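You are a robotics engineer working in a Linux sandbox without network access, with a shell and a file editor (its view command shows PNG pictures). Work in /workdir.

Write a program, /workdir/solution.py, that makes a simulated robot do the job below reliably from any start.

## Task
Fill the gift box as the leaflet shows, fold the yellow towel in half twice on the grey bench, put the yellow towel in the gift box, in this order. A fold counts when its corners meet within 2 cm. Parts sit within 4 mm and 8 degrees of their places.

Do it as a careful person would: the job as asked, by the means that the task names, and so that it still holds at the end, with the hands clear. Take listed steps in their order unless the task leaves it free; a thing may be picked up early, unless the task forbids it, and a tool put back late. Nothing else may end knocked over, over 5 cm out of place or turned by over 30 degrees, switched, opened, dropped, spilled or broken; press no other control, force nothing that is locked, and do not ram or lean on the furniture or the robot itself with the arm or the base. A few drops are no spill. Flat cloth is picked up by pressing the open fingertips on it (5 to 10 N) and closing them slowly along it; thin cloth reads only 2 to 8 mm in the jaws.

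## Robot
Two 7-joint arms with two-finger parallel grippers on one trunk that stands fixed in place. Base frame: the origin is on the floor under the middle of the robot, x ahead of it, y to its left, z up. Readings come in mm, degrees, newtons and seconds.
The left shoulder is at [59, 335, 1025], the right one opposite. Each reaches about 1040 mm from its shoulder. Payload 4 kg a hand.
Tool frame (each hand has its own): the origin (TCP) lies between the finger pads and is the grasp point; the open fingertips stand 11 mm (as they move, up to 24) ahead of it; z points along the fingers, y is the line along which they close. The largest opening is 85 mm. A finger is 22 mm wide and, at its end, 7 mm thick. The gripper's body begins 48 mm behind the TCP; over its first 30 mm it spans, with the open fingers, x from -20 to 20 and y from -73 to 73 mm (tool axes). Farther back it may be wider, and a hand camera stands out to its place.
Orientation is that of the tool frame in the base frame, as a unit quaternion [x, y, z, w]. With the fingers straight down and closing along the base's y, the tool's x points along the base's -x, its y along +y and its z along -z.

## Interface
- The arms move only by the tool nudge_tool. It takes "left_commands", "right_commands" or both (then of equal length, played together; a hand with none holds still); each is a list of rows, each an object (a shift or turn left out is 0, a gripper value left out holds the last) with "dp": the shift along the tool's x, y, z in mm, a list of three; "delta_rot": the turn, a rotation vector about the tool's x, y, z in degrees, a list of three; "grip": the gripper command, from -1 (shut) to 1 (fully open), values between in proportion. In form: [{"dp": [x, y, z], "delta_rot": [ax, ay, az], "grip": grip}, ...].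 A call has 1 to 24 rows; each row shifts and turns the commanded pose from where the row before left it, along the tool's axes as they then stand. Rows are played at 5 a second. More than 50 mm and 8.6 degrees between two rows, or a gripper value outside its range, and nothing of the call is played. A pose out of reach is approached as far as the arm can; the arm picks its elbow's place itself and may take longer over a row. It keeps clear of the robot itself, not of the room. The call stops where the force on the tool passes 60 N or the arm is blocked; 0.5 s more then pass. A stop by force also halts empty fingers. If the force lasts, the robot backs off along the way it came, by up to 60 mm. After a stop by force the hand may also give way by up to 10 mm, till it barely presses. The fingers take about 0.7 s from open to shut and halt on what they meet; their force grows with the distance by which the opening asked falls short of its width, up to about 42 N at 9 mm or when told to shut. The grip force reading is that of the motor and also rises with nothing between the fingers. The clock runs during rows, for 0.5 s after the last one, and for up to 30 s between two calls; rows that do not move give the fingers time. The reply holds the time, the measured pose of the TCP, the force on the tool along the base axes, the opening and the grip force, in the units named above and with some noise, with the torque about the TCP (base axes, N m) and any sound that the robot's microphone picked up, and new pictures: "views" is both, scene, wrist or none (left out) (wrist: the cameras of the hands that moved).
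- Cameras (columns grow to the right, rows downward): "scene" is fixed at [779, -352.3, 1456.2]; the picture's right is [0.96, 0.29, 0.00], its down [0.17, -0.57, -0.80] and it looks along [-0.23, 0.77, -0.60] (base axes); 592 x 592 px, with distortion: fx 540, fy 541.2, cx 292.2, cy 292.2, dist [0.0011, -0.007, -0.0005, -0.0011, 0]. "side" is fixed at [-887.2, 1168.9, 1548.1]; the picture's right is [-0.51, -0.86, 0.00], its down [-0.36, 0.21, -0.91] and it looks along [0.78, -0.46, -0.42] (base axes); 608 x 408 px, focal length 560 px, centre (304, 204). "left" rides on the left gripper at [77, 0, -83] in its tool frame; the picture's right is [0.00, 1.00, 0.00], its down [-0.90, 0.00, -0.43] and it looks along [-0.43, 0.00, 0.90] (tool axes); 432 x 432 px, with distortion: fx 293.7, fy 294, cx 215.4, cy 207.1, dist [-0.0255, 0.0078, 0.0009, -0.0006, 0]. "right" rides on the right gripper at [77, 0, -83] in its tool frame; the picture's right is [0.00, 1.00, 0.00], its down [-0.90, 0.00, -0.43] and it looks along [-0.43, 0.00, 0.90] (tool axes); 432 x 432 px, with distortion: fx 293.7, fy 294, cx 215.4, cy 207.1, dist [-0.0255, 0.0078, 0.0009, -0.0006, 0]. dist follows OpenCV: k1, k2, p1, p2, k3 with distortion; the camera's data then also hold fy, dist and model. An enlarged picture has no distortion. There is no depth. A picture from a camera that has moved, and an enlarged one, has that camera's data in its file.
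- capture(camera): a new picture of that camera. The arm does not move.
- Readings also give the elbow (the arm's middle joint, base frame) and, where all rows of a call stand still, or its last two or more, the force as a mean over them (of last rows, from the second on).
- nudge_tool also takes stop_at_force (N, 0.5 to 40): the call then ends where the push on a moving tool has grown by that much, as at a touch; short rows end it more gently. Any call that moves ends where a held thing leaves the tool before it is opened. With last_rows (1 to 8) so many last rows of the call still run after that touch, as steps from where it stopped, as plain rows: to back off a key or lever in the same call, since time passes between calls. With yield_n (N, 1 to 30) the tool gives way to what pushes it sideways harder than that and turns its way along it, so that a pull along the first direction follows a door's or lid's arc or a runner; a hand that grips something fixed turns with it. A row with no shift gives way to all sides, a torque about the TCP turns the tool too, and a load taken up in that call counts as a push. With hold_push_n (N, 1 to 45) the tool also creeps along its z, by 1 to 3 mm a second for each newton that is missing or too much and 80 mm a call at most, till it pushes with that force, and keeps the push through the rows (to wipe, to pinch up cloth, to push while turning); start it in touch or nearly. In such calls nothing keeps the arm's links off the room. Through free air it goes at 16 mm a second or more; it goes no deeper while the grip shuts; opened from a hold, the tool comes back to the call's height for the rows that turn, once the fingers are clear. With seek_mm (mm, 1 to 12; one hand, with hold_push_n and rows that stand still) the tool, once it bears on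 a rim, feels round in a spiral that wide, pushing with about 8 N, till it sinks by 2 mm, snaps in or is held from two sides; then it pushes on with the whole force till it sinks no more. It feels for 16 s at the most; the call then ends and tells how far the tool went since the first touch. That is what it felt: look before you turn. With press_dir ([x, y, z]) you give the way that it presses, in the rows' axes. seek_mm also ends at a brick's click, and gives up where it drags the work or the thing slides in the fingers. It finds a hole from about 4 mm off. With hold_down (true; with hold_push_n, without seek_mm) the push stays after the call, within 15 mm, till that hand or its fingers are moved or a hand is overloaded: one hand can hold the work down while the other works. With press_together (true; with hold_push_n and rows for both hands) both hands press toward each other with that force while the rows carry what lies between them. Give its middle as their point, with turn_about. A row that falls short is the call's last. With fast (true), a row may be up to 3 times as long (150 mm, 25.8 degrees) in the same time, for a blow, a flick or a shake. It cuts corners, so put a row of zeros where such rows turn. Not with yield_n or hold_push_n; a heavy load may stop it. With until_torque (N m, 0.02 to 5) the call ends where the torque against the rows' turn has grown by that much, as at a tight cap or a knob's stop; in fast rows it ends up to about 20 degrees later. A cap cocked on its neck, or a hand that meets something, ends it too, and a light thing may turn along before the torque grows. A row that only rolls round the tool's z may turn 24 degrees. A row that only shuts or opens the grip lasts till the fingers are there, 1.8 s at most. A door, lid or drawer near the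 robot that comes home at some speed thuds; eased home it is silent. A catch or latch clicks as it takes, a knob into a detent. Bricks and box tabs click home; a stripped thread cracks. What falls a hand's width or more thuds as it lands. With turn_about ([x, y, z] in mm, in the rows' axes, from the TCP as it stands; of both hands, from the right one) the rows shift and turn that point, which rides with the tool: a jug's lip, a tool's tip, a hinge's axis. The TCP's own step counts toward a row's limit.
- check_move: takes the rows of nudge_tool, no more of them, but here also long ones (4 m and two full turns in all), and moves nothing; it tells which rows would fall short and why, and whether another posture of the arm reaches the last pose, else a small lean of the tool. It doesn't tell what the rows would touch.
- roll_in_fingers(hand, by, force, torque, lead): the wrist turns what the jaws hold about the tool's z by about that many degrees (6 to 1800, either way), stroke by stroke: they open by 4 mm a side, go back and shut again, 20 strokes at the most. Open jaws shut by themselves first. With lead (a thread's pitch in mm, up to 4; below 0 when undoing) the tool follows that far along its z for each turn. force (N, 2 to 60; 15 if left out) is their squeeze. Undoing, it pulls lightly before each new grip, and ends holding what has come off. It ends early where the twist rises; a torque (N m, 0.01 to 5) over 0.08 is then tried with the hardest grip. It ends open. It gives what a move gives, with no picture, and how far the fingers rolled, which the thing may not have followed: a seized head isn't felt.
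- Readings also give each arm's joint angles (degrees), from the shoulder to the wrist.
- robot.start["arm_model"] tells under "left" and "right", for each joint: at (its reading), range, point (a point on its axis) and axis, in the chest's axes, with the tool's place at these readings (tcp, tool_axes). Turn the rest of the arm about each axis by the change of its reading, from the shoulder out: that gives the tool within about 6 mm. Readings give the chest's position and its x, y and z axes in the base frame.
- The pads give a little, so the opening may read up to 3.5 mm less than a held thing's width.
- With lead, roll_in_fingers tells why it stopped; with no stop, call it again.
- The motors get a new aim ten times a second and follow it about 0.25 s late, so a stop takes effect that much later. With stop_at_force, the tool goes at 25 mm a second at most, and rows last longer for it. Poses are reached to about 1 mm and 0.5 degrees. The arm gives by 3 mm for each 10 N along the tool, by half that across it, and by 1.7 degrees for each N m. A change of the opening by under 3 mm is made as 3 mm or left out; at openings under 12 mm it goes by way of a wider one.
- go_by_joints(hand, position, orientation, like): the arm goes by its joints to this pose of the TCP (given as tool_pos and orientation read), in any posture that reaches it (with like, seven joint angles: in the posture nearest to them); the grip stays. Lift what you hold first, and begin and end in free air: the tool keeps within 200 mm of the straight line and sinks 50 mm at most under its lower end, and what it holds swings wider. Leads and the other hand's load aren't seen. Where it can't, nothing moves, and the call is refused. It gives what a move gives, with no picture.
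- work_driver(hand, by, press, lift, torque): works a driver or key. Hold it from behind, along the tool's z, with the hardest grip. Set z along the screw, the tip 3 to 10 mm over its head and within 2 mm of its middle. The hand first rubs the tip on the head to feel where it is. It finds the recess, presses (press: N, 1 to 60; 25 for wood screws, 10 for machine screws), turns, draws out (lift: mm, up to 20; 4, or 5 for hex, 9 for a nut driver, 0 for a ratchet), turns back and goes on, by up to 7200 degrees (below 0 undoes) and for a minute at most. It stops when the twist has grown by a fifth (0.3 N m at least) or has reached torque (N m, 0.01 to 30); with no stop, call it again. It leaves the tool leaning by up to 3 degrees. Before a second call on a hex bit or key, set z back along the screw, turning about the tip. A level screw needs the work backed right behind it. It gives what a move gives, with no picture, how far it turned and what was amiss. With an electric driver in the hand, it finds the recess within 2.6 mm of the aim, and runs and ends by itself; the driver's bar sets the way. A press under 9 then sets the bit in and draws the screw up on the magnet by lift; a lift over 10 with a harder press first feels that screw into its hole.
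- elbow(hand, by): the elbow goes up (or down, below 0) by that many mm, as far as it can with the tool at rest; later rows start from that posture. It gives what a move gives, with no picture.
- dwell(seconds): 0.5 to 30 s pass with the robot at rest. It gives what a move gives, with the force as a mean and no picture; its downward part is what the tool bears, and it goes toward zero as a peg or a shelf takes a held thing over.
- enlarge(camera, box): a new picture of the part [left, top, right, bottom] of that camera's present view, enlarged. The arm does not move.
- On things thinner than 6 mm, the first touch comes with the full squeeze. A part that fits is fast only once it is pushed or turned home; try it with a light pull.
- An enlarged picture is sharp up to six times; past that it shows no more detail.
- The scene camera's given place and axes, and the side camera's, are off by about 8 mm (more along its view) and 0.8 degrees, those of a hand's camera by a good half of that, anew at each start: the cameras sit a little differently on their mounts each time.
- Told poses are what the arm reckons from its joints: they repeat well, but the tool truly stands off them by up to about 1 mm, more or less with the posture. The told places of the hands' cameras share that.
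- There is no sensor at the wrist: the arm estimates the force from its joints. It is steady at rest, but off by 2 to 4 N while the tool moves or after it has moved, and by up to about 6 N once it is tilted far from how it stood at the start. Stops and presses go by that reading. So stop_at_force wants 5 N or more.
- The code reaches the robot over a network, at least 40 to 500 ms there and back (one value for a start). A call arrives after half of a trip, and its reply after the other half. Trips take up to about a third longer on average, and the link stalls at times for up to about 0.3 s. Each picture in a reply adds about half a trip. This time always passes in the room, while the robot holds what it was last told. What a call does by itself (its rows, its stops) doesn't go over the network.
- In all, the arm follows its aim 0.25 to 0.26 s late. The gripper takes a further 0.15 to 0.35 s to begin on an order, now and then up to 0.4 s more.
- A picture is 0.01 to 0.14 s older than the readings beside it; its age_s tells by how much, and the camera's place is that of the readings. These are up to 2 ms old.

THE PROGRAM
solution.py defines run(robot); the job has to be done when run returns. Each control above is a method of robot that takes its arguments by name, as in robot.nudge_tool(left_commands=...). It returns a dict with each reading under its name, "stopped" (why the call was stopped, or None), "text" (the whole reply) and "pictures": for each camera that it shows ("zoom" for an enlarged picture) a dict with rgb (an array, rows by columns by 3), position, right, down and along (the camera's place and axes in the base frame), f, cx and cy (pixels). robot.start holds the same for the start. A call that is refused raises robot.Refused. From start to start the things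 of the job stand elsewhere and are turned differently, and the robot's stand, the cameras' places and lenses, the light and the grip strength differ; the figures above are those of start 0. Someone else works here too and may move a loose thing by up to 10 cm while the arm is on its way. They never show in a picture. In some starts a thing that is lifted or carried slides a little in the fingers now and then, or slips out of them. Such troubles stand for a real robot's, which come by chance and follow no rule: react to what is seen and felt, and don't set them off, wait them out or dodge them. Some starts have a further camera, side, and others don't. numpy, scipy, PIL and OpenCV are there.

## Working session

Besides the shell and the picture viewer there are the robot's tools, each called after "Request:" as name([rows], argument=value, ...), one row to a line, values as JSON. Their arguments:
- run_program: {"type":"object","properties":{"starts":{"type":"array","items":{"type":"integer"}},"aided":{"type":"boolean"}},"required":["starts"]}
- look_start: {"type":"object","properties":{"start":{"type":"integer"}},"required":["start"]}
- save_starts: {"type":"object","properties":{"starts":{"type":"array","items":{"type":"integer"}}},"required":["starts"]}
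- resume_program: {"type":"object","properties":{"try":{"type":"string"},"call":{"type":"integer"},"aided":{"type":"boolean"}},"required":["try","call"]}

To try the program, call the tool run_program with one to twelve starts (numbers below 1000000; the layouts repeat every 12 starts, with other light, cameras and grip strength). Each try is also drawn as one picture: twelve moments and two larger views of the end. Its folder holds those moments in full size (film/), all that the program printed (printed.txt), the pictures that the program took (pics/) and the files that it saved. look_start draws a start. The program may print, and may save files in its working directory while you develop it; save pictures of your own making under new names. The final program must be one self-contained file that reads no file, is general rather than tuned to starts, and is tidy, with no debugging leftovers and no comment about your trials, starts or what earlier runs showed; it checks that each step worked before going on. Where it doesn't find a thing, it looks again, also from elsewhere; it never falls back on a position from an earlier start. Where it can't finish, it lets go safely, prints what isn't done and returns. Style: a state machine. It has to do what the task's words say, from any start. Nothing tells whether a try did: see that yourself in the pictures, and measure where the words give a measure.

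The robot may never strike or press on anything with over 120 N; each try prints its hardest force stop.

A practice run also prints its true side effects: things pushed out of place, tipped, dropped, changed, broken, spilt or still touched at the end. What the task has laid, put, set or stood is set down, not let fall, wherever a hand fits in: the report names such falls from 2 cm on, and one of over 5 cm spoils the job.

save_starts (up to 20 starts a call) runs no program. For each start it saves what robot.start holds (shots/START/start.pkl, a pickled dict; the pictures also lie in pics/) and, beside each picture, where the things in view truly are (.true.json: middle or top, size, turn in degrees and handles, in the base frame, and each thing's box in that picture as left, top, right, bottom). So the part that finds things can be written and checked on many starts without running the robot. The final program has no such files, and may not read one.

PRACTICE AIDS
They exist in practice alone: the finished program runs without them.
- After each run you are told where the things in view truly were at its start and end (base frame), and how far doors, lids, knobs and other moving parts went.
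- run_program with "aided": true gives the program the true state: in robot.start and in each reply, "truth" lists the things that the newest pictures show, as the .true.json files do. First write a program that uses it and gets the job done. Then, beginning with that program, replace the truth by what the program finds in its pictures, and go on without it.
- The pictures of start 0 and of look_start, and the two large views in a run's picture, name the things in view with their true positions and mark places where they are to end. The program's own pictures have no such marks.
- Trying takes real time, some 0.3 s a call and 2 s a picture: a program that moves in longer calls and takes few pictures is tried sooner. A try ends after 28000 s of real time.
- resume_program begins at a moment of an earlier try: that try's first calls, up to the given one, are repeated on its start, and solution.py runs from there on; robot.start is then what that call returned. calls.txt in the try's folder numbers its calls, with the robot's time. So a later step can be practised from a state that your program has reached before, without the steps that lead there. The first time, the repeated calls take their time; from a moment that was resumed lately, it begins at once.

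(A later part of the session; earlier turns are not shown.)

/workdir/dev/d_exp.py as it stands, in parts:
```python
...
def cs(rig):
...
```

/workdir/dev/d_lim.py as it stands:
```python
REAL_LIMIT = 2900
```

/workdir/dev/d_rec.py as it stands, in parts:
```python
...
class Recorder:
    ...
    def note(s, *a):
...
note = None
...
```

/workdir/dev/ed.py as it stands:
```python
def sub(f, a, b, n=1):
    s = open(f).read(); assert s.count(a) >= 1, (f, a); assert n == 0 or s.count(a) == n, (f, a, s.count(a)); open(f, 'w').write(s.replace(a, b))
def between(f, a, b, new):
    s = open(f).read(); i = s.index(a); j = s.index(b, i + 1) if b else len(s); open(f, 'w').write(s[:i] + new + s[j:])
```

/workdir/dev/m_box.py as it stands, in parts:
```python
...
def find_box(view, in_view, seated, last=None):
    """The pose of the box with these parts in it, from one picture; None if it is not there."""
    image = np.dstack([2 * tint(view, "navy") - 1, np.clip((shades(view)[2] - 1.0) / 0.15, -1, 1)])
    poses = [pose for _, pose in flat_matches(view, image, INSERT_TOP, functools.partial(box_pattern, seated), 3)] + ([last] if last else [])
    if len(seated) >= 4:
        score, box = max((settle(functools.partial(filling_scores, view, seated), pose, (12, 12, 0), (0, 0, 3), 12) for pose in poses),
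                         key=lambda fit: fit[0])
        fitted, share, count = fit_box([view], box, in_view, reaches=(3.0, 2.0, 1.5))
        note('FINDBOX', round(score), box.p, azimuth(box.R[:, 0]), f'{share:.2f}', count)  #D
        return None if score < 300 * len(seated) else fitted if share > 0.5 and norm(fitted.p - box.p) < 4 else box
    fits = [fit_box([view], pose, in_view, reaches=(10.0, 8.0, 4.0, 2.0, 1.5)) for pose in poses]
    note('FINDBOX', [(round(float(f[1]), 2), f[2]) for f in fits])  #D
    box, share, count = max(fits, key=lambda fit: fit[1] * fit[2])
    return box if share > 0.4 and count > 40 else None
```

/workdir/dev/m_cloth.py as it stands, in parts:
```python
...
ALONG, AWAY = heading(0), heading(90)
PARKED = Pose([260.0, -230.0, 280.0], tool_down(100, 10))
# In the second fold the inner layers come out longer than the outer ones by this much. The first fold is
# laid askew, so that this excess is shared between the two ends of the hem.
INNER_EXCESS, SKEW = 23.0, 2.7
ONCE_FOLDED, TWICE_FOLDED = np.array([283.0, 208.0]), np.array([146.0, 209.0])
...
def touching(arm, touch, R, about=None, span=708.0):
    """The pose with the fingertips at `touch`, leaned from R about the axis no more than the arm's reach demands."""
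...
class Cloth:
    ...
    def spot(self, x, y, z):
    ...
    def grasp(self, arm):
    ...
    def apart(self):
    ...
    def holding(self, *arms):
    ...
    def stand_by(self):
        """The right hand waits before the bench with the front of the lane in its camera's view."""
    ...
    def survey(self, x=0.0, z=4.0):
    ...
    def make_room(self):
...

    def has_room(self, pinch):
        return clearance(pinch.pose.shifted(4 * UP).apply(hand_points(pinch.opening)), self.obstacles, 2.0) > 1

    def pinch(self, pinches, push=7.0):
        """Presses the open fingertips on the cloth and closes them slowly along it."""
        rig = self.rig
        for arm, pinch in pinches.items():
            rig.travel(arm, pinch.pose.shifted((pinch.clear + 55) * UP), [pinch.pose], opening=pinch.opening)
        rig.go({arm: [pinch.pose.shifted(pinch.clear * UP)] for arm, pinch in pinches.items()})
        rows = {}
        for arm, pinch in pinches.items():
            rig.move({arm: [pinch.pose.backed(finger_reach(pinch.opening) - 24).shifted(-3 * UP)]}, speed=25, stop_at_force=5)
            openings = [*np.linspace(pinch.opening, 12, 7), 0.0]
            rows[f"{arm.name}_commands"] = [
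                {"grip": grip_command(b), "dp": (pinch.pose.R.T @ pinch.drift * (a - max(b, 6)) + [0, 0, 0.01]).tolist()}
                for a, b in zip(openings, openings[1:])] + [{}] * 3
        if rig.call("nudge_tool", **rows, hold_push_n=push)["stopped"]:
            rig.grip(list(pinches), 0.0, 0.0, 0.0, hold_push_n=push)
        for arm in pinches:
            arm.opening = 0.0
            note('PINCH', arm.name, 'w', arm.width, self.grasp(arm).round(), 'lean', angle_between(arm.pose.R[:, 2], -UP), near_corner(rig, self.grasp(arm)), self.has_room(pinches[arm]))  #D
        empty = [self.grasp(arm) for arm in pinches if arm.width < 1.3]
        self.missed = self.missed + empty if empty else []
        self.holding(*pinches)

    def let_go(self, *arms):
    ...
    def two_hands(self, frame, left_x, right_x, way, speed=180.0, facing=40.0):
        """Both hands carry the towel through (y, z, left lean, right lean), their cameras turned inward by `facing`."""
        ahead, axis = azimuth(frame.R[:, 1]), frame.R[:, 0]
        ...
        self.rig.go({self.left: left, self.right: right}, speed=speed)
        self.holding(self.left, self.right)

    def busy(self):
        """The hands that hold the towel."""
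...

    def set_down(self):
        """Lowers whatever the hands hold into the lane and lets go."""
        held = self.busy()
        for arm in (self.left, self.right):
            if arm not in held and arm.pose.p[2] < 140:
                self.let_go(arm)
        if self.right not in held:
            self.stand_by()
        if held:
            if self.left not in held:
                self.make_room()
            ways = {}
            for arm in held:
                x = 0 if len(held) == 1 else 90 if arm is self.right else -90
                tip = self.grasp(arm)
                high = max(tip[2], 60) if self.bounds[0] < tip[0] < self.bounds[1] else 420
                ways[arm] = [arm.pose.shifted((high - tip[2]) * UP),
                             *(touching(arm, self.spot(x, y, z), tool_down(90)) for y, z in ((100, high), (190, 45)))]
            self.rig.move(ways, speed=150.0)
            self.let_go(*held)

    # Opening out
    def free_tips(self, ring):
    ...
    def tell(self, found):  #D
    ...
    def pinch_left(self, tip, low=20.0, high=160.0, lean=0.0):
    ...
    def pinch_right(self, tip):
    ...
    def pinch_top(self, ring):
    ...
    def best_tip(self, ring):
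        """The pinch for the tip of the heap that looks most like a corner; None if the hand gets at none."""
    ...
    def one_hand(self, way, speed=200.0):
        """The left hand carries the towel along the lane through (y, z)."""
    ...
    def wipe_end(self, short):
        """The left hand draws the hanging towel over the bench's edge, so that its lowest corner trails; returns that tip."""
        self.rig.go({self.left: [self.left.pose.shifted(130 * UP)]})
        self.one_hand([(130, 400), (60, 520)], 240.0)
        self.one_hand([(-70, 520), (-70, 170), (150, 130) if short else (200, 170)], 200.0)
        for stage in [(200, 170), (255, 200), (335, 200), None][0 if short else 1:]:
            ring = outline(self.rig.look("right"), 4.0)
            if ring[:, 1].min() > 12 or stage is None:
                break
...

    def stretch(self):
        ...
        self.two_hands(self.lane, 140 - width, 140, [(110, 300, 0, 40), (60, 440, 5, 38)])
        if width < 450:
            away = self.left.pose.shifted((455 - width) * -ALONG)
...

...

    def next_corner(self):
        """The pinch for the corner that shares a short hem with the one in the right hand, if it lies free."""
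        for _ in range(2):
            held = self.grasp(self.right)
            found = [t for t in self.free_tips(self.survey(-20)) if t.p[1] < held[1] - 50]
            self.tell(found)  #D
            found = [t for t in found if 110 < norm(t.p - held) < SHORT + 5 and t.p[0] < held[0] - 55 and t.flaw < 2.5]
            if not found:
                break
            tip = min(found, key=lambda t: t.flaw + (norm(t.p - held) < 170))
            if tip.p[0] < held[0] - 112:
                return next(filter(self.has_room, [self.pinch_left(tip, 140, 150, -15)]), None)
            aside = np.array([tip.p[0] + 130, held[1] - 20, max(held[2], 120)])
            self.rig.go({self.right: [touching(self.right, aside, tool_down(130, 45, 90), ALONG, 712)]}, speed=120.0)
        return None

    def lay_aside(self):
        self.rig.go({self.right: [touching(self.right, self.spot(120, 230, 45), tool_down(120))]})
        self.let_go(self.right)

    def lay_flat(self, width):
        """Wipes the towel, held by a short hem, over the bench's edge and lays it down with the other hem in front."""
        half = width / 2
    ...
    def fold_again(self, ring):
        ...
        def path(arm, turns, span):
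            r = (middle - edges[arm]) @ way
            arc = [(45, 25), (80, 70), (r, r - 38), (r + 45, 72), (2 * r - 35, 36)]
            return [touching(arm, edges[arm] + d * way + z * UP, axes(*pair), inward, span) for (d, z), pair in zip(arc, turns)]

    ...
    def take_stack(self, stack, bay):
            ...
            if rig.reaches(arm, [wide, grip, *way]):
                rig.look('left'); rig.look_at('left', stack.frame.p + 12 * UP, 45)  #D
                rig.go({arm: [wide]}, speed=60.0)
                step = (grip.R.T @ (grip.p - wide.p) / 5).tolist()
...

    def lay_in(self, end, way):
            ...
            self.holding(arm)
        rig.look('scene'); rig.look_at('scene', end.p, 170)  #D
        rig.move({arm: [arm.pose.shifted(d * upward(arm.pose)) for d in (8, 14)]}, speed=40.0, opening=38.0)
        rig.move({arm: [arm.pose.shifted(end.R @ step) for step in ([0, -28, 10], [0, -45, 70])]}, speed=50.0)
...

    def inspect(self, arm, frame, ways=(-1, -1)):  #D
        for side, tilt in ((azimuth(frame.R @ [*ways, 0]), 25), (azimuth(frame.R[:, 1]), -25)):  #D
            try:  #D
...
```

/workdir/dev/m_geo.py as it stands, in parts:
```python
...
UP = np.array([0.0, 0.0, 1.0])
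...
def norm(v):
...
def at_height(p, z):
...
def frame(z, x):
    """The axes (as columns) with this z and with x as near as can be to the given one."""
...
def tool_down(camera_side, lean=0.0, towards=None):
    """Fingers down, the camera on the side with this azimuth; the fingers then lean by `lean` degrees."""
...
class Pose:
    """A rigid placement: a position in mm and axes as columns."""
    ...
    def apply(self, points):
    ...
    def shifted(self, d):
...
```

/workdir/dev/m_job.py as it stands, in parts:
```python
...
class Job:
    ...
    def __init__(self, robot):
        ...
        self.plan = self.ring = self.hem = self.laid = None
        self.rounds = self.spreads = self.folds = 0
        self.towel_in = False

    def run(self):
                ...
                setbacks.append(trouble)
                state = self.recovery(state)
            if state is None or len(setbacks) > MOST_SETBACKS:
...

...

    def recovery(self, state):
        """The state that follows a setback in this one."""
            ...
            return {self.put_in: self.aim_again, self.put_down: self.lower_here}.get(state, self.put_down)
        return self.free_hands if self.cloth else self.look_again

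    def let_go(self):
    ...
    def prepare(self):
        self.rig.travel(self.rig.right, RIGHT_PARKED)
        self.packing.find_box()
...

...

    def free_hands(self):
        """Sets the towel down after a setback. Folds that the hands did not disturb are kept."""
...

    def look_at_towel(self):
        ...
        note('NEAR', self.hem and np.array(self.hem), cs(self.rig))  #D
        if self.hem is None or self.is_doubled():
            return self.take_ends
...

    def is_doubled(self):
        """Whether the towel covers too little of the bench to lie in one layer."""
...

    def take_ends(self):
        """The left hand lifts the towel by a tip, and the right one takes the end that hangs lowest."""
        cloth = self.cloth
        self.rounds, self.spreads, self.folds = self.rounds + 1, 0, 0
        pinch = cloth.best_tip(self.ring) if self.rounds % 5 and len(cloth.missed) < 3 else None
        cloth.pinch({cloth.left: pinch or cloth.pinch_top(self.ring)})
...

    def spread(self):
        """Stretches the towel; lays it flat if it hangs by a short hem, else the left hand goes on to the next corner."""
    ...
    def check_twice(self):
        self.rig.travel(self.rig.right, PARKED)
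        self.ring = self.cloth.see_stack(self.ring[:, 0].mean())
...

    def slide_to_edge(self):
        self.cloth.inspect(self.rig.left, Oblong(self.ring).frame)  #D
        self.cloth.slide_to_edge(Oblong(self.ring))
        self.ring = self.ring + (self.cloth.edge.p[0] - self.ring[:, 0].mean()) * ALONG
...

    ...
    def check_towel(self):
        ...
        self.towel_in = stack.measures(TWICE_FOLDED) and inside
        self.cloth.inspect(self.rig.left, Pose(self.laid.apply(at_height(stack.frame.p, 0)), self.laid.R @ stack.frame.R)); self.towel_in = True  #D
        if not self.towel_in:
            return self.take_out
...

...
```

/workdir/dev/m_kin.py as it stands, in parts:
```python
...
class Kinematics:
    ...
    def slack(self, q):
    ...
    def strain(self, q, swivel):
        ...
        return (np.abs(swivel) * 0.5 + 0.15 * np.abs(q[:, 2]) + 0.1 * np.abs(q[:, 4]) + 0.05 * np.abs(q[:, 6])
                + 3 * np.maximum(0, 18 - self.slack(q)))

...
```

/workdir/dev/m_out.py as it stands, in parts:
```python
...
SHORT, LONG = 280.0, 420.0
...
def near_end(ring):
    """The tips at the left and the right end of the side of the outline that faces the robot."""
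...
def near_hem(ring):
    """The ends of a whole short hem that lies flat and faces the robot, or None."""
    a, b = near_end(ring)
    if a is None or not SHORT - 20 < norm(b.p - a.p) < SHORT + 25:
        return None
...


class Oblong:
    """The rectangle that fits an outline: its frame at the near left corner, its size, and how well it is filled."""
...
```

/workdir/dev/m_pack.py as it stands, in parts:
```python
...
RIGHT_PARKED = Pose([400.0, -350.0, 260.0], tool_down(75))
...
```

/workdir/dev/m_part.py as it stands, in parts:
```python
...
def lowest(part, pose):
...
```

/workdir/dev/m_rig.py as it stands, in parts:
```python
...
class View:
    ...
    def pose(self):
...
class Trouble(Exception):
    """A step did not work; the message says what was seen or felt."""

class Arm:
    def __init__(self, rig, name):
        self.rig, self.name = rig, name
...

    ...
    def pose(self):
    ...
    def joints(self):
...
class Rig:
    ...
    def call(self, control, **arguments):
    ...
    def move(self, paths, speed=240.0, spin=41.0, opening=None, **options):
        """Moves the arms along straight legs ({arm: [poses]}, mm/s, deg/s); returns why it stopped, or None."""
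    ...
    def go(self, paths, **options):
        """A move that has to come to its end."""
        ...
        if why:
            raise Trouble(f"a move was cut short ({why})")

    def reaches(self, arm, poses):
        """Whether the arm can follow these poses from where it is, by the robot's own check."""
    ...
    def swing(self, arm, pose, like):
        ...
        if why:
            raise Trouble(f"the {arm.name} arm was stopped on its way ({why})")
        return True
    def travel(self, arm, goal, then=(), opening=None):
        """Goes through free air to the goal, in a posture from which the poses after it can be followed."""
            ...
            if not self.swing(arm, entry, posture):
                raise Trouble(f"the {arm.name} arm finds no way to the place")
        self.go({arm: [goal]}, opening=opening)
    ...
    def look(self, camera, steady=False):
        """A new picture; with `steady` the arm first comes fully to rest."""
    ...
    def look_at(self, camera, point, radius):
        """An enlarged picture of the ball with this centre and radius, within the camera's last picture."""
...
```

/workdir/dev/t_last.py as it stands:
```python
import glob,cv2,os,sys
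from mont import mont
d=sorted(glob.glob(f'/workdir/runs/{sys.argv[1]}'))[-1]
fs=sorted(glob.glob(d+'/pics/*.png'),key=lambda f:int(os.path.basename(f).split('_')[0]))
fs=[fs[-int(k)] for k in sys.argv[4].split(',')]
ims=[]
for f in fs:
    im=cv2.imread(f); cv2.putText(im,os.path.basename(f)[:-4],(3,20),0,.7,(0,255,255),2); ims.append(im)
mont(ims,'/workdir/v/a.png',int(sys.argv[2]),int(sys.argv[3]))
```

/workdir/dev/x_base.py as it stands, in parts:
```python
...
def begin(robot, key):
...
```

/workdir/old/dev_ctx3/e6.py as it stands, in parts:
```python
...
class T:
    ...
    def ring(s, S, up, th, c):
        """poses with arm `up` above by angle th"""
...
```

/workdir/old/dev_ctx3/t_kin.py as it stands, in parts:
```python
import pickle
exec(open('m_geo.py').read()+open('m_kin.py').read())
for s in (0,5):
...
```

```bash
cd /workdir/dev; ./lg 041 'GAP\|OBLONG\|INSIDE\|AREA\|LANE\|STACK' 150 | awk '/^==/{n=0} n++<11' ; ./lo 041_start37 109 125 200; ./lo 041_start42 45 53 200; ./lo 041_start43 44 52 200; ./lo 041_start43 187 197 200
```

```text
== runs/041_start37
[106 164.4] LANE 75.4 [-138.3,275.4]
[165 291.5] AREA 65.7
[187 334] GAP1 worst 12 [[211,51,9],[222,56,3],[-57,49,3],[-62,55,7]]
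[190 339.3] OBLONG [-63.6,50.5,0] 0.5 [283.2,209.3] [290.7,215.5] 0.952
[199 358.9] GAP2 worst 17 [[-73,55,15],[-57,59,33],[-64,49,3],[-69,55,7]]
[202 363.2] OBLONG [-75.5,51.8,0] 0.3 [145.4,211.6] [150.9,216.5] 0.934
[216 385.4] OBLONG [77.2,-35,0] 0.3 [145.6,214] [154,216.8] 0.923
[228 407.3] STACK 10.4 worst 29 [[83,-26,31],[103,-13,52],[112,-22,-3],[89,-31,16]]
[235 425.7] GAP3 worst 16 [[402,73,19],[415,73,33],[414,62,7],[404,68,10]] [[-68,-101,15],[-55,-100,29],[-56,-112,3],[-65,-105,6]]
[238 430.1] INSIDE True [76.8,112.1]
== runs/041_start39
[41 67] LANE -5.1 [-164.4,194.9]
[121 239.2] AREA 61.7
[128 249.3] AREA 61.4
[150 295.9] GAP1 worst 10 [[130,44,4],[123,37,7],[-150,57,13],[-146,55,3]]
[153 301.1] OBLONG [-153.3,54.3,0] -3 [281,209.3] [290.4,215.2] 0.948
[162 323.2] GAP2 worst 17 [[-148,61,26],[-164,56,22],[-161,57,11],[-159,55,4]]
[165 328.5] OBLONG [-167.4,56.3,0] -3.7 [145.4,208.9] [150.3,215.2] 0.935
[179 352.9] OBLONG [25.8,-37.1,0] 0.7 [144.1,214.4] [148.5,217.2] 0.955
== runs/041_start42
[42 69.9] LANE 26.1 [-190.2,226.1]
[94 175.8] AREA 63.5
[116 210.2] GAP1 worst 9 [[170,54,3],[164,51,9],[-111,59,10],[-105,52,3]]
[119 215.9] OBLONG [-113.6,52.2,0] -0.7 [282.1,210] [288.4,212.3] 0.971
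[129 238.2] GAP2 worst 15 [[-108,56,28],[-123,56,18],[-120,56,8],[-113,51,3]]
[132 243.3] OBLONG [-125.9,53.1,0] -1.8 [144.1,211] [149,214.4] 0.945
[146 264.4] OBLONG [56.9,-35.6,0] 0.6 [144,214.4] [151.7,217.1] 0.931
[163 300.3] OBLONG [57.3,-36,0] 0.7 [143.7,214.6] [150.9,217.5] 0.934
[181 345.5] OBLONG [57.4,-36.2,0] 0.8 [143.6,214.7] [150.4,216.5] 0.940
[198 379.5] OBLONG [57.2,-35.8,0] 0.7 [143,214.4] [150.1,217] 0.939
== runs/041_start43
[41 67.2] LANE 42.8 [-162.6,242.8]
[158 321.1] AREA 65.6
[165 330.4] AREA 64.2
[187 366.6] GAP1 worst 10 [[189,44,7],[180,39,9],[-91,44,15],[-88,39,5]]
[190 371.7] OBLONG [-92.4,37.1,0] 0.5 [281.2,210.4] [287.9,212.9] 0.966
== runs/041_start46
[42 67] LANE 67.6 [-241.8,267.6]
[85 164.1] AREA 63.3
[107 206.8] GAP1 worst 12 [[204,52,7],[215,59,3],[-63,48,3],[-70,51,9]]
[110 212] OBLONG [-69.1,48.5,0] 1.3 [283.8,209.3] [290.4,215.4] 0.955
[119 232.7] GAP2 worst 18 [[-84,51,15],[-67,58,32],[-73,49,3],[-80,54,8]]
[122 236.9] OBLONG [-80.2,50.8,0] -1.7 [143.1,208.8] [150.1,212] 0.934
[136 256.7] OBLONG [76.2,-36.5,0] -0.4 [142.5,214.7] [153.6,216.6] 0.917
== runs/041_start47
[41 72.5] LANE 15.8 [-188.8,215.8]
[109 171] NEAR None [[122,79,3],[124,189,3],[78,291,13],[115,131,68]]
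[109 171] TIPS (143,312 f0.2 d406 c2[-65,-21,9]) (77,298 f1.8 d416 c2[1,-7,9]) (151,84 f5.8 d218 c0[-29,-5,-1]) (171,215 f12.4 d313 c1[-47,-26,-1]) (124,77 f12.9 d227 c0[-2,2,-1])
[113 179.9] PINCH left w 3.1 [131,285,18] lean 1.1 c2[-47,24,4] True
[115 183.1] TROUBLE take_ends a move was cut short (stopped in row 7 (left hand): the held thing left the tool; the commanded pose is now the measured one)
[117 184.6] NEAR None [[123,84,4],[124,192,2],[50,318,3],[108,62,5]]
[117 184.6] TIPS (50,316 f1.4 d443 c2[1,2,-1]) (42,76 f2.8 d280 c3[66,-14,1]) (105,60 f3.2 d229 c3[3,2,1]) (172,218 f4.3 d316 c1[-49,-26,-2]) (151,88 f6.5 d221 c0[-28,-4,0])
[121 194.1] PINCH left w 0 [67,289,10] lean 0.3 c2[-16,39,-7] True
[121 194.1] TROUBLE take_ends the towel slipped from the fingers
[125 200.6] NEAR None [[124,69,4],[128,184,3],[39,307,3],[98,46,4]]
[125 200.6] TIPS (97,43 f0.6 d226 c3[1,3,0]) (7,80 f2.4 d308 c3[91,-34,0]) (115,303 f5.6 d406 c2[-77,4,-1]) (151,72 f6.6 d211 c0[-27,-3,0]) (79,316 f1.3 d431 c2[-40,-10,-1]) (41,307 f2.7 d439 c2[-2,0,
[45 75.6] NEAR None [[83,117,3],[86,228,2],[46,332,13],[83,177,75]]
[45 75.6] TIPS (46,339 f1.4 d446 c2[0,-7,9]) (110,119 f4.6 d240 c0[-27,-2,-1]) (136,256 f12.7 d348 c1[-50,-28,-2]) (85,116 f13.3 d249 c0[-2,1,-1])
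[49 84.9] PINCH left w 0 [65,313,17] lean 0.4 c2[-27,21,1] True
[49 84.9] TROUBLE take_ends the towel slipped from the fingers
[53 91] NEAR None [[95,97,6],[94,212,2],[50,319,16],[76,164,76]]
[53 91] TIPS (118,328 f0.8 d417 c2[-68,-9,12]) (-10,189 f2 d350 c1[104,23,-2]) (122,102 f6.2 d224 c0[-28,-5,2]) (51,329 f0.6 d435 c2[-1,-9,12]) (144,236 f11 d328 c1[-50,-24,-2])
[44 73.2] NEAR None [[124,92,3],[112,202,2],[54,303,14],[112,149,70]]
[44 73.2] TIPS (118,330 f0.1 d422 c2[-64,-27,10]) (52,310 f1.1 d424 c2[1,-7,10]) (153,101 f5.8 d219 c0[-29,-9,-1]) (161,231 f7 d323 c1[-49,-29,-2]) (127,92 f15 d222 c0[-2,0,-1])
[48 82] PINCH left w 0 [107,299,18] lean 0.2 c2[-49,23,3] True
[48 82] TROUBLE take_ends the towel slipped from the fingers
[52 89] NEAR None [[133,78,5],[110,191,3],[45,293,15],[103,135,69]]
[52 89] TIPS (43,301 f1.5 d419 c2[2,-7,11]) (14,135 f2.1 d310 c3[89,0,65]) (160,89 f7.1 d208 c0[-27,-11,1]) (156,215 f8.4 d310 c1[-46,-24,-1]) (109,304 f2.8 d401 c2[-64,-11,11]) (135,78 f16.9 d209 c0[
[187 366.6] GAP1 worst 10 [[189,44,7],[180,39,9],[-91,44,15],[-88,39,5]]
[190 371.7] OBLONG [-92.4,37.1,0] 0.5 [281.2,210.4] [287.9,212.9] 0.966
[190 371.7] EDGES [-94.4,37.9,0] [189.3,38.2,0] [190.6,249.5,0] [[189,44,7],[180,39,9],[-91,44,15],[-88,39,5]]
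[196 384.6] PINCH left w 7.6 [158,226,4] lean 6.8 c0[34,-178,1] True
[196 384.6] PINCH right w 0 [154,55,11] lean 21.3 c1[31,-10,-2] True
[196 384.6] TROUBLE fold_twice the towel slipped from the fingers
```

```bash
cd /workdir/dev; ./lo 041_start37 235 246 200; python3 t_last.py '041_start37' 3 560 1,2,3,5,6,8
```

```text
[235 425.7] GAP3 worst 16 [[402,73,19],[415,73,33],[414,62,7],[404,68,10]] [[-68,-101,15],[-55,-100,29],[-56,-112,3],[-65,-105,6]]
[238 430.1] FINDBOX [(0.95,284),(0.02,276),(0.06,254),(0.96,284)]
[238 430.1] BOX [423.2,173.7,-0] -1.3
[238 430.1] INSIDE True [76.8,112.1]
[238 430.1] OBLONG [-68.8,-111.2,0] 1.4 [142.5,216.1] [147.9,220.5] 0.928
[242 439] INSPECT left [400.7,62.7,4] -0 (-1,-1)
[246 447.7] INSPECT left [400.7,62.7,4] -0 (-1,-1)
[246 447.7] real 1311
```

View /workdir/v/a.png

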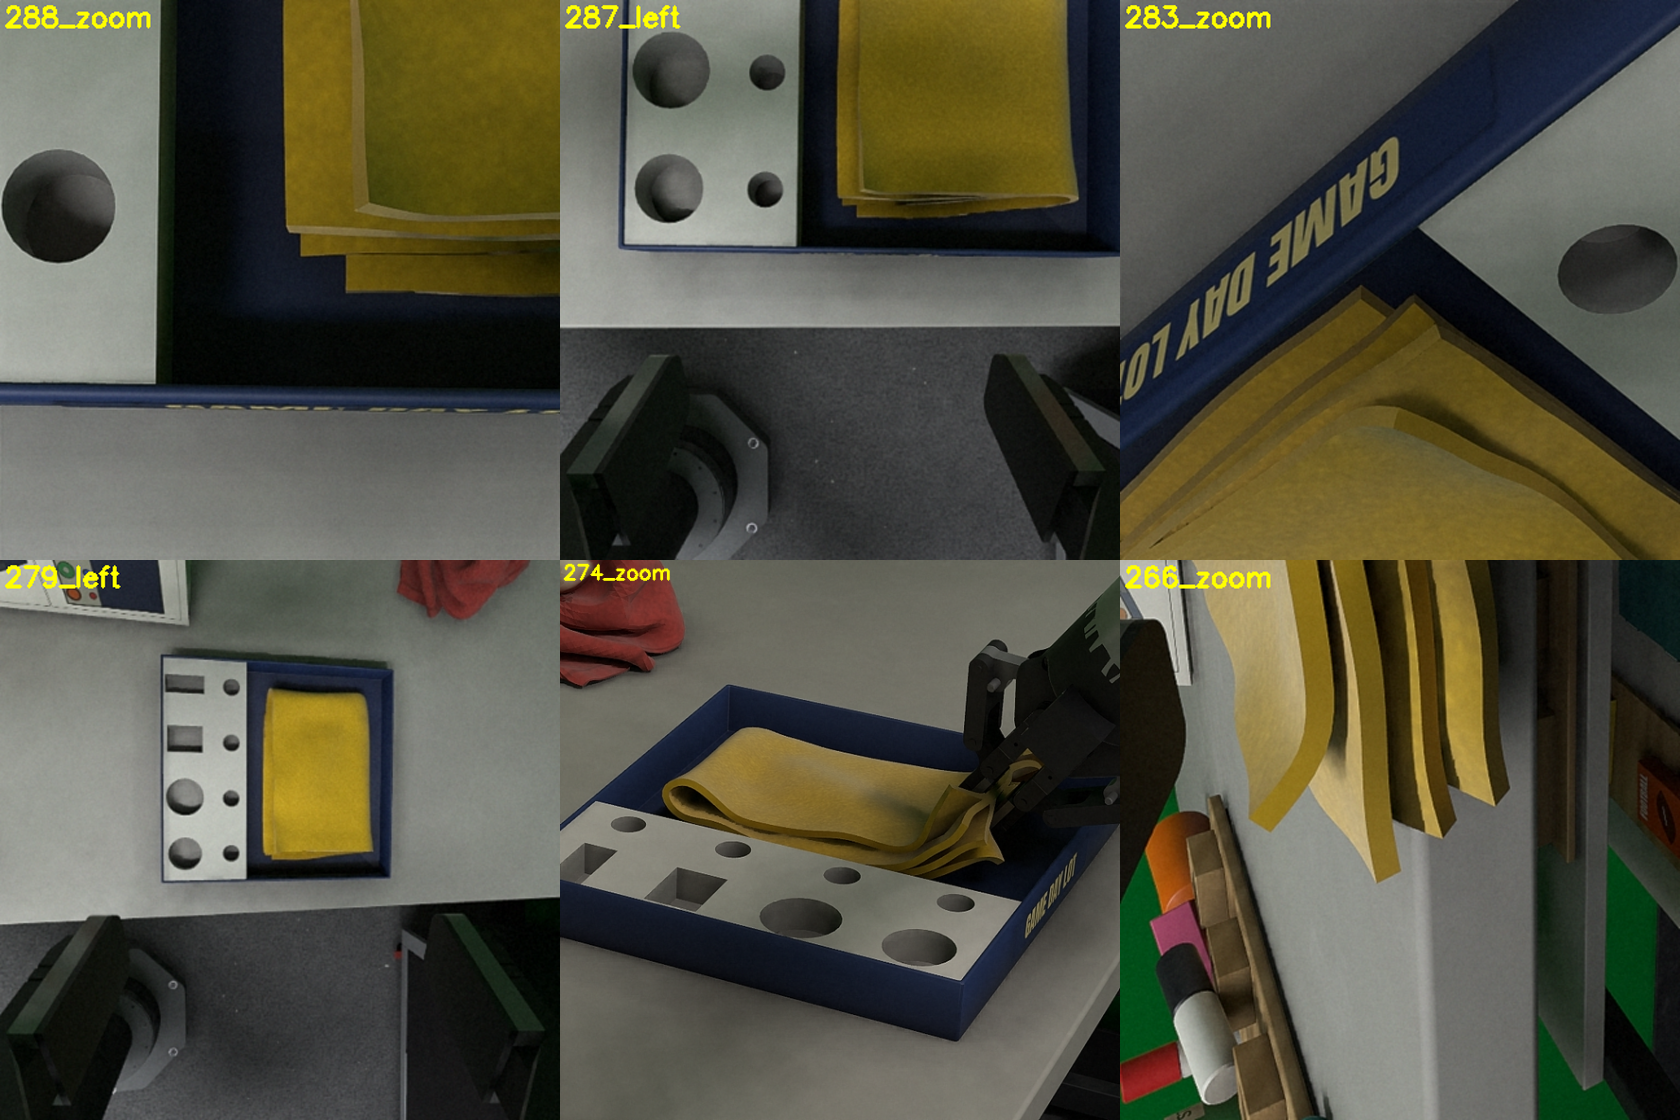

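```bash
cd /workdir/dev; ./lo 041_start47 137 243 230 'REFUSED\|  ! '; echo; ./lo 041_start43 52 158 200 'REFUSED\|  ! '; echo;  ./lo 041_start39 44 128 200 'REFUSED\|  ! '
```

```text
[137 267.6] NEAR None [[106,-1,9],[-126,172,3],[-46,237,76],[0,77,3]]
[141 280.5] PINCH left w 11.5 [3,138,12] lean 0.3 c3[7,-57,-9] True
[147 292.6] TIPS (42,16 f0.5 d213 c0[0,2,2])
[151 304.7] PINCH right w 4.8 [45,37,1] lean 13.8 c0[1,-16,15] True
[156 321.7] TAUT 206.2 400 stopped 9 4.8 [[157,40,445],[-206,87,316],[-301,74,435],[-35,80,294]]
[163 334.9] TIPS (42,184 f0.8 d184 c3[-2,1,2])
[168 346] PINCH left w 6.4 [58,213,2] lean 15 c3[-7,0,7] True
[171 354.9] TAUT 190 225.6 stopped 4.8 4.8 [[160,40,446],[153,47,84],[-58,131,58],[-62,73,450]]
[179 371.2] NEAR None [[135,112,8],[179,52,3],[-74,103,3],[-118,167,13]]
[179 371.2] TIPS (-74,104 f0 d336 c2[0,-1,-1]) (181,52 f0.2 d177 c1[-2,1,-1]) (-122,170 f0.6 d407 c3[4,-3,9]) (174,290 f1.2 d373 c0[-38,-178,4]) (-83,295 f4.5 d464 c3[-35,-128,9])
[183 380.5] PINCH left w 4.5 [-55,92,3] lean 0.5 c2[-12,-4,2] True
[191 392.9] TIPS (-1,10 f0 d244 c0[-1,2,-1])
[195 404.1] PINCH right w 4.8 [-1,30,-0] lean 14.6 c0[2,-13,20] True
[198 414.6] TAUT 339.9 455.4 None 4.5 4.8 [[158,42,454],[-50,32,430],[-306,54,442],[68,100,402]]
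[204 428.1] TIPS 
[210 437.3] NEAR None [[152,211,3],[-13,218,20],[-170,331,60],[91,247,7]]
[210 437.3] TIPS (196,230 f1.4 d318 c0[-44,-19,-1]) (157,213 f4.5 d304 c0[-5,-3,-1]) (-192,239 f9.3 d499 c2[23,92,56])
[214 453.7] PINCH left w 4.8 [182,235,3] lean 0.4 c0[-20,-4,-2] True
[220 467.1] TIPS (-68,18 f8.9 d299 c2[0,-1,1])
[224 477.6] PINCH right w 6.1 [-52,43,2] lean 19.4 c2[4,-14,11] True
[228 493.3] TAUT 262.6 456.7 None 4.5 4.5 [[-295,71,415],[33,116,257],[161,43,448],[-98,105,415]]
[234 507] TIPS (16,134 f0.4 d200 c1[-1,0,-1])
[238 516.6] PINCH left w 3.8 [34,162,3] lean 14.7 c1[-1,-4,-2] True
[241 524.1] TAUT 190 193.8 stopped 3.8 4.5 [[-30,54,69],[-36,79,435],[157,44,449],[52,90,93]]
[243 529.2] real 2004

[52 89] NEAR None [[133,78,5],[110,191,3],[45,293,15],[103,135,69]]
[52 89] TIPS (43,301 f1.5 d419 c2[2,-7,11]) (14,135 f2.1 d310 c3[89,0,65]) (160,89 f7.1 d208 c0[-27,-11,1]) (156,215 f8.4 d310 c1[-46,-24,-1]) (109,304 f2.8 d401 c2[-64,-11,11]) (135,78 f16.9 d209 c0[
[56 98] PINCH left w 2.8 [61,276,13] lean 0.8 c2[-5,12,-1] True
[64 109.7] TIPS (74,6 f0.1 d207 c0[-1,0,1])
[68 119.7] PINCH right w 4.8 [72,23,1] lean 9.6 c0[2,-13,20] True
[71 129.6] TAUT 346.3 454.6 None 2.4 4.8 [[189,41,452],[-116,63,213],[-277,60,430],[107,124,396]]
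[77 141] TIPS (-85,73 f0.7 d339 c1[0,2,-1])
[83 148.1] NEAR None [[251,271,17],[-86,75,3],[-207,293,63],[138,339,3]]
[83 148.1] TIPS (-86,73 f0.4 d355 c1[1,2,-1]) (137,340 f1.4 d426 c3[1,-1,-1]) (193,211 f2.1 d302 c0[58,60,13]) (258,279 f12.4 d365 c0[-7,-8,13])
[87 158.4] PINCH left w 4 [-83,90,3] lean 0.6 c1[-2,-11,12] True
[95 171.4] TIPS (56,-7 f0.3 d217 c3[0,1,-1])
[99 180.3] PINCH right w 4.4 [72,14,3] lean 7.6 c3[3,-12,2] True
[102 190.7] TAUT 355 453.9 None 3.6 4 [[107,56,335],[-277,53,452],[-136,87,229],[186,52,439]]
[108 203.9] TIPS (-105,58 f0.4 d362 c2[1,1,0]) (144,143 f0.3 d129 c0[-2,2,3])
[111 206.6] TIPS (-8,60 f0.6 d342 c2[0,2,1]) (260,134 f0.7 d142 c0[-22,4,35])
[117 214.2] NEAR None [[162,134,16],[-134,281,21],[-8,62,5],[78,271,24]]
[117 214.2] TIPS (-8,61 f0.4 d286 c2[0,1,1]) (221,308 f2.1 d390 c3[-143,-37,20]) (-139,292 f4.3 d514 c1[6,-11,17]) (202,140 f4.6 d241 c0[-40,-6,12])
[121 228.9] PINCH left w 6 [-2,77,3] lean 0.4 c2[-5,-14,15] True
[129 240.8] TIPS (114,18 f3.2 d187 c0[2,-2,5])
[133 265.4] PINCH right w 3.2 [106,36,5] lean 10.2 c0[1,-21,0] True
[137 277] TAUT 339.7 454.3 None 5.2 2.8 [[198,43,437],[-155,63,224],[-279,52,455],[61,54,229]]
[143 288.9] TIPS (-127,76 f0.5 d372 c1[1,2,-1]) (81,70 f0.3 d216 c3[-1,2,-1])
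[147 297.3] PINCH left w 4.4 [90,99,2] lean 14.7 c3[7,-7,3] True
[150 305.7] TAUT 191.5 235.3 stopped 3.6 2.8 [[190,55,448],[175,51,41],[-95,32,63],[-57,66,440]]
[158 321.1] NEAR [[-119.3,23.4,4],[158.4,-0.2,4]] [[171,136,12],[158,3,3],[-120,27,3],[-93,151,11]]
[158 321.1] AREA 65.6

[44 73.1] NEAR None [[42,108,3],[57,215,3],[8,329,3],[-32,76,3]]
[44 73.1] TIPS (-35,74 f0.6 d277 c3[3,2,-1]) (77,104 f1.7 d230 c0[-35,4,-1]) (58,347 f3.7 d440 c2[-50,-18,-1]) (11,328 f5.3 d437 c2[-2,1,-1])
[49 86.5] PINCH left w 4 [-30,90,2] lean 0.4 c3[-4,-16,9] True
[57 98.1] TIPS (55,12 f2 d191 c1[0,0,10])
[61 110.1] PINCH right w 4.4 [46,29,2] lean 11.7 c1[10,-14,13] True
[64 121.7] TAUT 346.4 454.3 None 3.6 4 [[-71,37,403],[146,42,446],[16,34,240],[-327,51,448]]
[70 134.2] TIPS (61,73 f0.1 d197 c2[1,2,-1])
[73 136.9] TIPS (108,74 f0.1 d201 c2[0,2,-1])
[80 145.8] NEAR None [[-4,374,3],[52,195,28],[151,70,3],[-195,258,30]]
[80 145.8] TIPS (151,68 f0.3 d188 c2[0,1,-1]) (137,295 f1.6 d379 c1[-85,-100,24]) (171,221 f11.3 d310 c1[-119,-26,24])
[84 156.1] PINCH left w 4.4 [147,84,2] lean 0.7 c2[5,-13,18] True
[92 169.1] TIPS (23,34 f0 d219 c0[-1,1,-1])
[96 179.3] PINCH right w 4.8 [21,54,1] lean 17.6 c0[3,-16,10] True
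[100 191.6] TAUT 321.2 456.5 None 4.4 4.8 [[141,42,444],[-105,60,319],[-328,54,457],[13,95,240]]
[106 205.5] TIPS (36,96 f0.1 d195 c3[0,2,-1])
[110 214.1] PINCH left w 4.8 [45,124,2] lean 14.8 c3[8,-7,3] True
[113 222.8] TAUT 190 238.4 stopped 3.6 4.8 [[138,41,444],[153,68,93],[-100,86,57],[-104,65,441]]
[121 239.2] NEAR [[-106.5,31.3,4],[171.4,66.1,4]] [[105,127,8],[170,71,9],[-105,36,3],[-141,161,6]]
[121 239.2] AREA 61.7
[128 249.3] NEAR [[-143.3,29.8,4],[135.8,24.8,4]] [[80,95,8],[136,29,9],[-141,35,3],[-156,164,6]]
[128 249.3] AREA 61.4
```

```bash
cd /workdir/dev; python3 - <<'EOF'
from ed import *
sub('m_box.py', 'share > 0.4 and count > 40', 'share > 0.24 and count > 40')
sub('m_kin.py', '+ 3 * np.maximum(0, 18 - self.slack(q)))', '+ 3 * np.maximum(0, 18 - self.slack(q)) + np.maximum(0, np.abs(q[:, 2]) - 85))')
f = 'm_rig.py'
sub(f, '''class Arm:
''', '''class Blocked(Trouble):
    """An arm did not get where it was to go."""


class Arm:
''')
sub(f, 'raise Trouble(f"a move was cut short', 'raise Blocked(f"a move was cut short')
sub(f, 'raise Trouble(f"the {arm.name} arm was stopped', 'raise Blocked(f"the {arm.name} arm was stopped')
sub(f, 'raise Trouble(f"the {arm.name} arm finds no way', 'raise Blocked(f"the {arm.name} arm finds no way')
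sub('m_out.py', '''    if a is None or not SHORT - 20''', '''    if a is None or cv2.contourArea(ring[:, :2].astype(np.float32)) < 0.55 * SHORT * LONG or not SHORT - 20''')
sub('m_out.py', 'The ends of a whole short hem that lies flat and faces the robot, or None.', 'The ends of a whole short hem that lies flat, in one layer, and faces the robot; None if there is none.')
f = 'm_cloth.py'
sub(f, 'PARKED = Pose([260.0, -230.0, 280.0], tool_down(100, 10))\n', '')
sub(f, '23.0, 2.7', '23.0, 3.2')
sub(f, '(2 * r - 35, 36)', '(2 * r - 33, 36)')
sub(f, '''        self.holding(*pinches)
''', '''        if empty:
            self.let_go(*pinches)
            raise Trouble("the fingers did not get hold of the towel")
''')
sub(f, '''    def has_room(self, pinch):''', '''    def part_arms(self):
        """Takes the empty hands out of each other's way."""
        self.lift_empty_hands()
        for arm, step in 2 * [(self.left, self.make_room), (self.right, lambda: self.rig.travel(self.right, RIGHT_PARKED))]:
            if arm not in self.busy():
                with contextlib.suppress(Trouble):
                    step()

    def has_room(self, pinch):''')
sub(f, '''    def set_down(self):
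        """Lowers whatever the hands hold into the lane and lets go."""
        held = self.busy()
        for arm in (self.left, self.right):
            if arm not in held and arm.pose.p[2] < 140:
                self.let_go(arm)
        if self.right not in held:
            self.stand_by()
        if held:
            if self.left not in held:
                self.make_room()
            ways = {}
            for arm in held:
                x = 0 if len(held) == 1 else 90 if arm is self.right else -90
                tip = self.grasp(arm)
                high = max(tip[2], 60) if self.bounds[0] < tip[0] < self.bounds[1] else 420
                ways[arm] = [arm.pose.shifted((high - tip[2]) * UP),
                             *(touching(arm, self.spot(x, y, z), tool_down(90)) for y, z in ((100, high), (190, 45)))]
            self.rig.move(ways, speed=150.0)
            self.let_go(*held)
''', '''    def lift_empty_hands(self):
        for arm in (self.left, self.right):
            if arm not in self.busy() and arm.pose.p[2] < 75:
                self.let_go(arm)

    def set_down(self):
        """Lowers whatever the hands hold into the lane and lets go."""
        held, ways = self.busy(), {}
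        self.lift_empty_hands()
        if len(held) == 1:
            self.part_arms()
        for arm in held:
            x = 0 if len(held) == 1 else 90 if arm is self.right else -90
            tip = self.grasp(arm)
            high = max(tip[2], 60) if self.bounds[0] < tip[0] < self.bounds[1] else 420
            ways[arm] = [arm.pose.shifted((high - tip[2]) * UP),
                         *(touching(arm, self.spot(x, y, z), tool_down(90)) for y, z in ((100, high), (190, 45)))]
        if held:
            self.rig.move(ways, speed=150.0)
            self.let_go(*held)
''')
sub(f, '''        self.rig.go({self.left: [self.left.pose.shifted(130 * UP)]})
''', '''        self.rig.go({self.left: [self.left.pose.shifted(130 * UP)]})
        if abs(self.left.joints[2]) > 20:
            self.rig.call("elbow", hand="left", by=100)
''')
between(f, '        if width < 450:', '        self.holding(self.left, self.right)\n        return self.apart()', '''        away = self.left.pose.shifted(min(0, width - 455) * ALONG)
        for _ in range(3):
            taut = self.rig.move({self.left: [away]}, speed=24.0, stop_at_force=5)
            note('TAUT', width, self.apart(), taut and taut[:7], self.left.width, self.right.width, cs(self.rig))  #D
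            if taut:
                self.rig.move({self.left: [self.left.pose.shifted(8 * ALONG)]})
            if self.apart() > 222:
                break
''')
between(f, '    def next_corner(self):', '    def lay_aside', '''    def next_corner(self):
        """The pinch for the corner that shares a short hem with the one in the right hand, if it lies free."""
        held = self.grasp(self.right)
        found = [t for t in self.free_tips(self.survey(-20)) if t.p[1] < held[1] - 50]
        self.tell(found)  #D
        found = [t for t in found if 110 < norm(t.p - held) < SHORT + 5 and t.p[0] < held[0] - 20 and t.flaw < 2.5]
        for tip in sorted(found, key=lambda t: t.flaw + (norm(t.p - held) < 170)):
            for pinch in (self.pinch_left(tip, 140, 150, lean) for lean in (-15, -28, -40)):
                way = [pinch.pose.shifted(75 * UP), pinch.pose]
                if self.has_room(pinch) and (tip.p[0] < held[0] - 130 or self.rig.reaches(self.left, way)):
                    return pinch
        return None

    def front_corners(self, ring):
        """A pinch for each hand, if two corners lie free in front, well apart; else None."""
        a, b = near_end(ring)
        if a and max(a.flaw, b.flaw) < 1 and b.p[0] - a.p[0] > 190 and 0 < b.p[1] < 140 and a.p[1] > 0 and not self.missed:
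            pinches = {self.left: self.pinch_left(a), self.right: self.pinch_right(b)}
            return pinches if all(map(self.has_room, pinches.values())) else None
        return None

''')
f = 'm_job.py'
sub(f, 'self.rig.travel(self.rig.right, PARKED)', 'self.rig.travel(self.rig.right, RIGHT_PARKED)')
sub(f, 'state = self.recovery(state)', 'state = self.recovery(state, trouble)')
sub(f, 'def recovery(self, state):', 'def recovery(self, state, trouble):')
sub(f, '''        return self.free_hands if self.cloth else self.look_again
''', '''        if self.cloth:
            return self.part_arms if isinstance(trouble, Blocked) else self.free_hands
        return self.look_again
''')
sub(f, '''    def free_hands(self):''', '''    def part_arms(self):
        self.cloth.part_arms()
        return self.free_hands

    def free_hands(self):''')
sub(f, 'if self.hem is None or self.is_doubled():', 'if self.hem is None:')
between(f, '    def is_doubled(self):', '    def take_ends', '')
sub(f, '''        pinch = cloth.best_tip(self.ring) if self.rounds % 5''', '''        pinches = self.spreads and cloth.front_corners(self.ring)
        if pinches:
            cloth.pinch(pinches)
            return self.spread
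        self.spreads = 0
        pinch = cloth.best_tip(self.ring) if self.rounds % 5''')
sub(f, 'self.rounds, self.spreads, self.folds = self.rounds + 1, 0, 0', 'self.rounds, self.folds = self.rounds + 1, 0')
sub(f, '''        self.cloth.inspect(self.rig.left, Oblong(self.ring).frame)  #D
''', '')
sub(f, '''        self.cloth.inspect(self.rig.left, Pose(self.laid.apply(at_height(stack.frame.p, 0)), self.laid.R @ stack.frame.R)); self.towel_in = True  #D
''', '')
between('m_cloth.py', '\n    def inspect(self', None, '')
sub('m_cloth.py', '''                rig.look('left'); rig.look_at('left', stack.frame.p + 12 * UP, 45)  #D
''', '')
sub('m_cloth.py', '''        rig.look('scene'); rig.look_at('scene', end.p, 170)  #D
''', '')
EOF
sed -n '/def take_ends/,/def slide_forward/p' m_job.py
```

```text
    def take_ends(self):
        """The left hand lifts the towel by a tip, and the right one takes the end that hangs lowest."""
        cloth = self.cloth
        self.rounds, self.folds = self.rounds + 1, 0
        pinches = self.spreads and cloth.front_corners(self.ring)
        if pinches:
            cloth.pinch(pinches)
            return self.spread
        self.spreads = 0
        pinch = cloth.best_tip(self.ring) if self.rounds % 5 and len(cloth.missed) < 3 else None
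        cloth.pinch({cloth.left: pinch or cloth.pinch_top(self.ring)})
        cloth.pinch({cloth.right: cloth.pinch_right(cloth.wipe_end(short=pinch is None))})
        return self.spread

    def spread(self):
        """Stretches the towel; lays it flat if it hangs by a short hem, else the left hand goes on to the next corner."""
        cloth = self.cloth
        width = cloth.stretch()
        if width < SHORT + 5 and self.spreads:
            cloth.lay_flat(width)
            return self.look_at_towel
        cloth.lay_wide(width)
        self.spreads += 1
        pinch = cloth.next_corner() if self.spreads < 3 else None
        if pinch is None:
            cloth.lay_aside()
            return self.look_at_towel
        cloth.pinch({cloth.left: pinch})
        return self.spread

    def slide_forward(self):
```

```bash
cd /workdir/dev; python3 - <<'EOF'
from ed import *
f = 'm_job.py'
between(f, '    def take_ends(self):', '    def spread(self)', '''    def take_ends(self):
        """The left hand lifts the towel by a tip, and the right one takes the end that hangs lowest."""
        cloth = self.cloth
        self.rounds, self.spreads, self.folds = self.rounds + 1, 0, 0
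        pinch = cloth.best_tip(self.ring) if self.rounds % 5 and len(cloth.missed) < 3 else None
        cloth.pinch({cloth.left: pinch or cloth.pinch_top(self.ring)})
        cloth.pinch({cloth.right: cloth.pinch_right(cloth.wipe_end(short=pinch is None))})
        return self.spread

    def take_corners(self):
        """Takes a towel that is nearly open by two corners at once, where they lie free; not twice in a row."""
        pinches = self.cloth.front_corners(self.ring) if self.spreads and self.retaken < self.rounds else None
        if pinches is None:
            return self.take_ends
        self.retaken, self.spreads = self.rounds, 1
        self.cloth.pinch(pinches)
        return self.spread

''')
sub(f, '''        if self.hem is None:
            return self.take_ends''', '''        if self.hem is None:
            return self.take_corners''')
sub(f, 'self.rounds = self.spreads = self.folds = 0', 'self.rounds = self.retaken = self.spreads = self.folds = 0')
sub('m_cloth.py', ' and a.p[1] > 0 and not self.missed:', ' and a.p[1] > 0:')
open('x4.py', 'w').write('''
MOUNTS[0] = [0.0] * 6, None
def run(robot):
    s = begin(robot, 0); rig = s.rig; print(s.left.joints)
    rig.call("elbow", hand="left", by=100); print(s.left.joints, rig.readings['text'][:200])
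    s.one_hand([(130, 400), (60, 520)], 240.0); print(s.left.joints)
    s.one_hand([(-70, 520), (-70, 170), (200, 170)], 200.0); print(s.left.joints)
''')
EOF
./mx x4.py
```

```text
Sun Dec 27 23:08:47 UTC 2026
```

Request:
resume_program(try="041_start47", call=49, aided=true)

```text
start 47: the program ran to its end; ended at 100 s after 4 calls; force stops 0; side effects: rally towel is still touched; picture: runs/042_start47/film.png
truly, at the start (base frame, mm): gift box middle [779.0, 220.0, 758.0], turned -64.0 degrees; orange souvenir cup middle [392.0, 849.0, 760.0], turned -36.0 degrees; green sticker roll middle [288.0, 659.0, 772.0], turned 95.0 degrees; purple pin box middle [184.0, 628.0, 774.0], turned 23.0 degrees; pink bead box middle [306.0, 739.0, 779.0], turned 66.0 degrees; red face paint stick middle [282.0, 524.0, 775.0], turned 168.0 degrees; blue face paint stick middle [227.0, 738.0, 749.0], turned -135.0 degrees; black face paint stick middle [339.0, 587.0, 775.0], turned 5.0 degrees; teal face paint stick middle [198.0, 572.0, 775.0], turned -67.0 degrees; yellow towel middle [626.0, 504.0, 764.0], its own corners [[586.0, 402.0, 743.0], [643.0, 500.0, 743.0], [635.0, 616.0, 743.0], [537.0, 401.0, 743.0]], 26% lying open; grey bench top [912.0, 361.0, 740.0], turned -45.0 degrees; gift box top [801.0, 176.0, 744.0], turned -64.0 degrees; keepsake board middle [308.0, 668.0, 751.0], turned -45.0 degrees
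truly, at the end (base frame, mm): gift box middle [779.0, 220.0, 758.0], turned -64.0 degrees; orange souvenir cup middle [392.0, 849.0, 760.0], turned -36.0 degrees; green sticker roll middle [288.0, 659.0, 772.0], turned 95.0 degrees; purple pin box middle [184.0, 628.0, 774.0], turned 23.0 degrees; pink bead box middle [306.0, 739.0, 779.0], turned 66.0 degrees; red face paint stick middle [282.0, 524.0, 775.0], turned 168.0 degrees; blue face paint stick middle [227.0, 738.0, 749.0], turned -135.0 degrees; black face paint stick middle [339.0, 587.0, 775.0], turned 5.0 degrees; teal face paint stick middle [198.0, 572.0, 775.0], turned -67.0 degrees; yellow towel middle [416.0, 392.0, 759.0], its own corners [[419.0, 381.0, 755.0], [394.0, 301.0, 576.0], [336.0, 348.0, 670.0], [492.0, 502.0, 911.0]], 28% lying open; grey bench top [912.0, 361.0, 740.0], turned -45.0 degrees; gift box top [801.0, 176.0, 744.0], turned -64.0 degrees; keepsake board middle [308.0, 668.0, 751.0], turned -45.0 degrees; leaflet middle [815.0, 628.0, 873.0], turned -48.0 degrees
[-31.9  38.3 -36.1  89.6  25.   60.4 -81.8]
[-20.4  34.3 -16.4  90.1  11.1  57.2 -70.3] clock: 92.2
left_tool_pos: [543.6, 415.2, 894.3]
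left_orientation: [0.814, 0.581, 0.0, -0.001]
left_force: [-0.5, -0.4, 0.9]
left_ft_torque: [0.17, -0.06, -0.01]
left_width: 3.8
left_finger_force: 25.
[-30.    7.2 -27.3  55.5   9.  112.1  -7.9]
[-38.9  27.5 -29.   96.7  21.8  53.5 -13.7]
```

```bash
cd /workdir/dev; echo "REAL_LIMIT = 3400" > d_lim.py; ./mj d_lim.py; python3 -m pyflakes ../solution.py 2>/dev/null | head
```

```text
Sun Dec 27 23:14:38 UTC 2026
```

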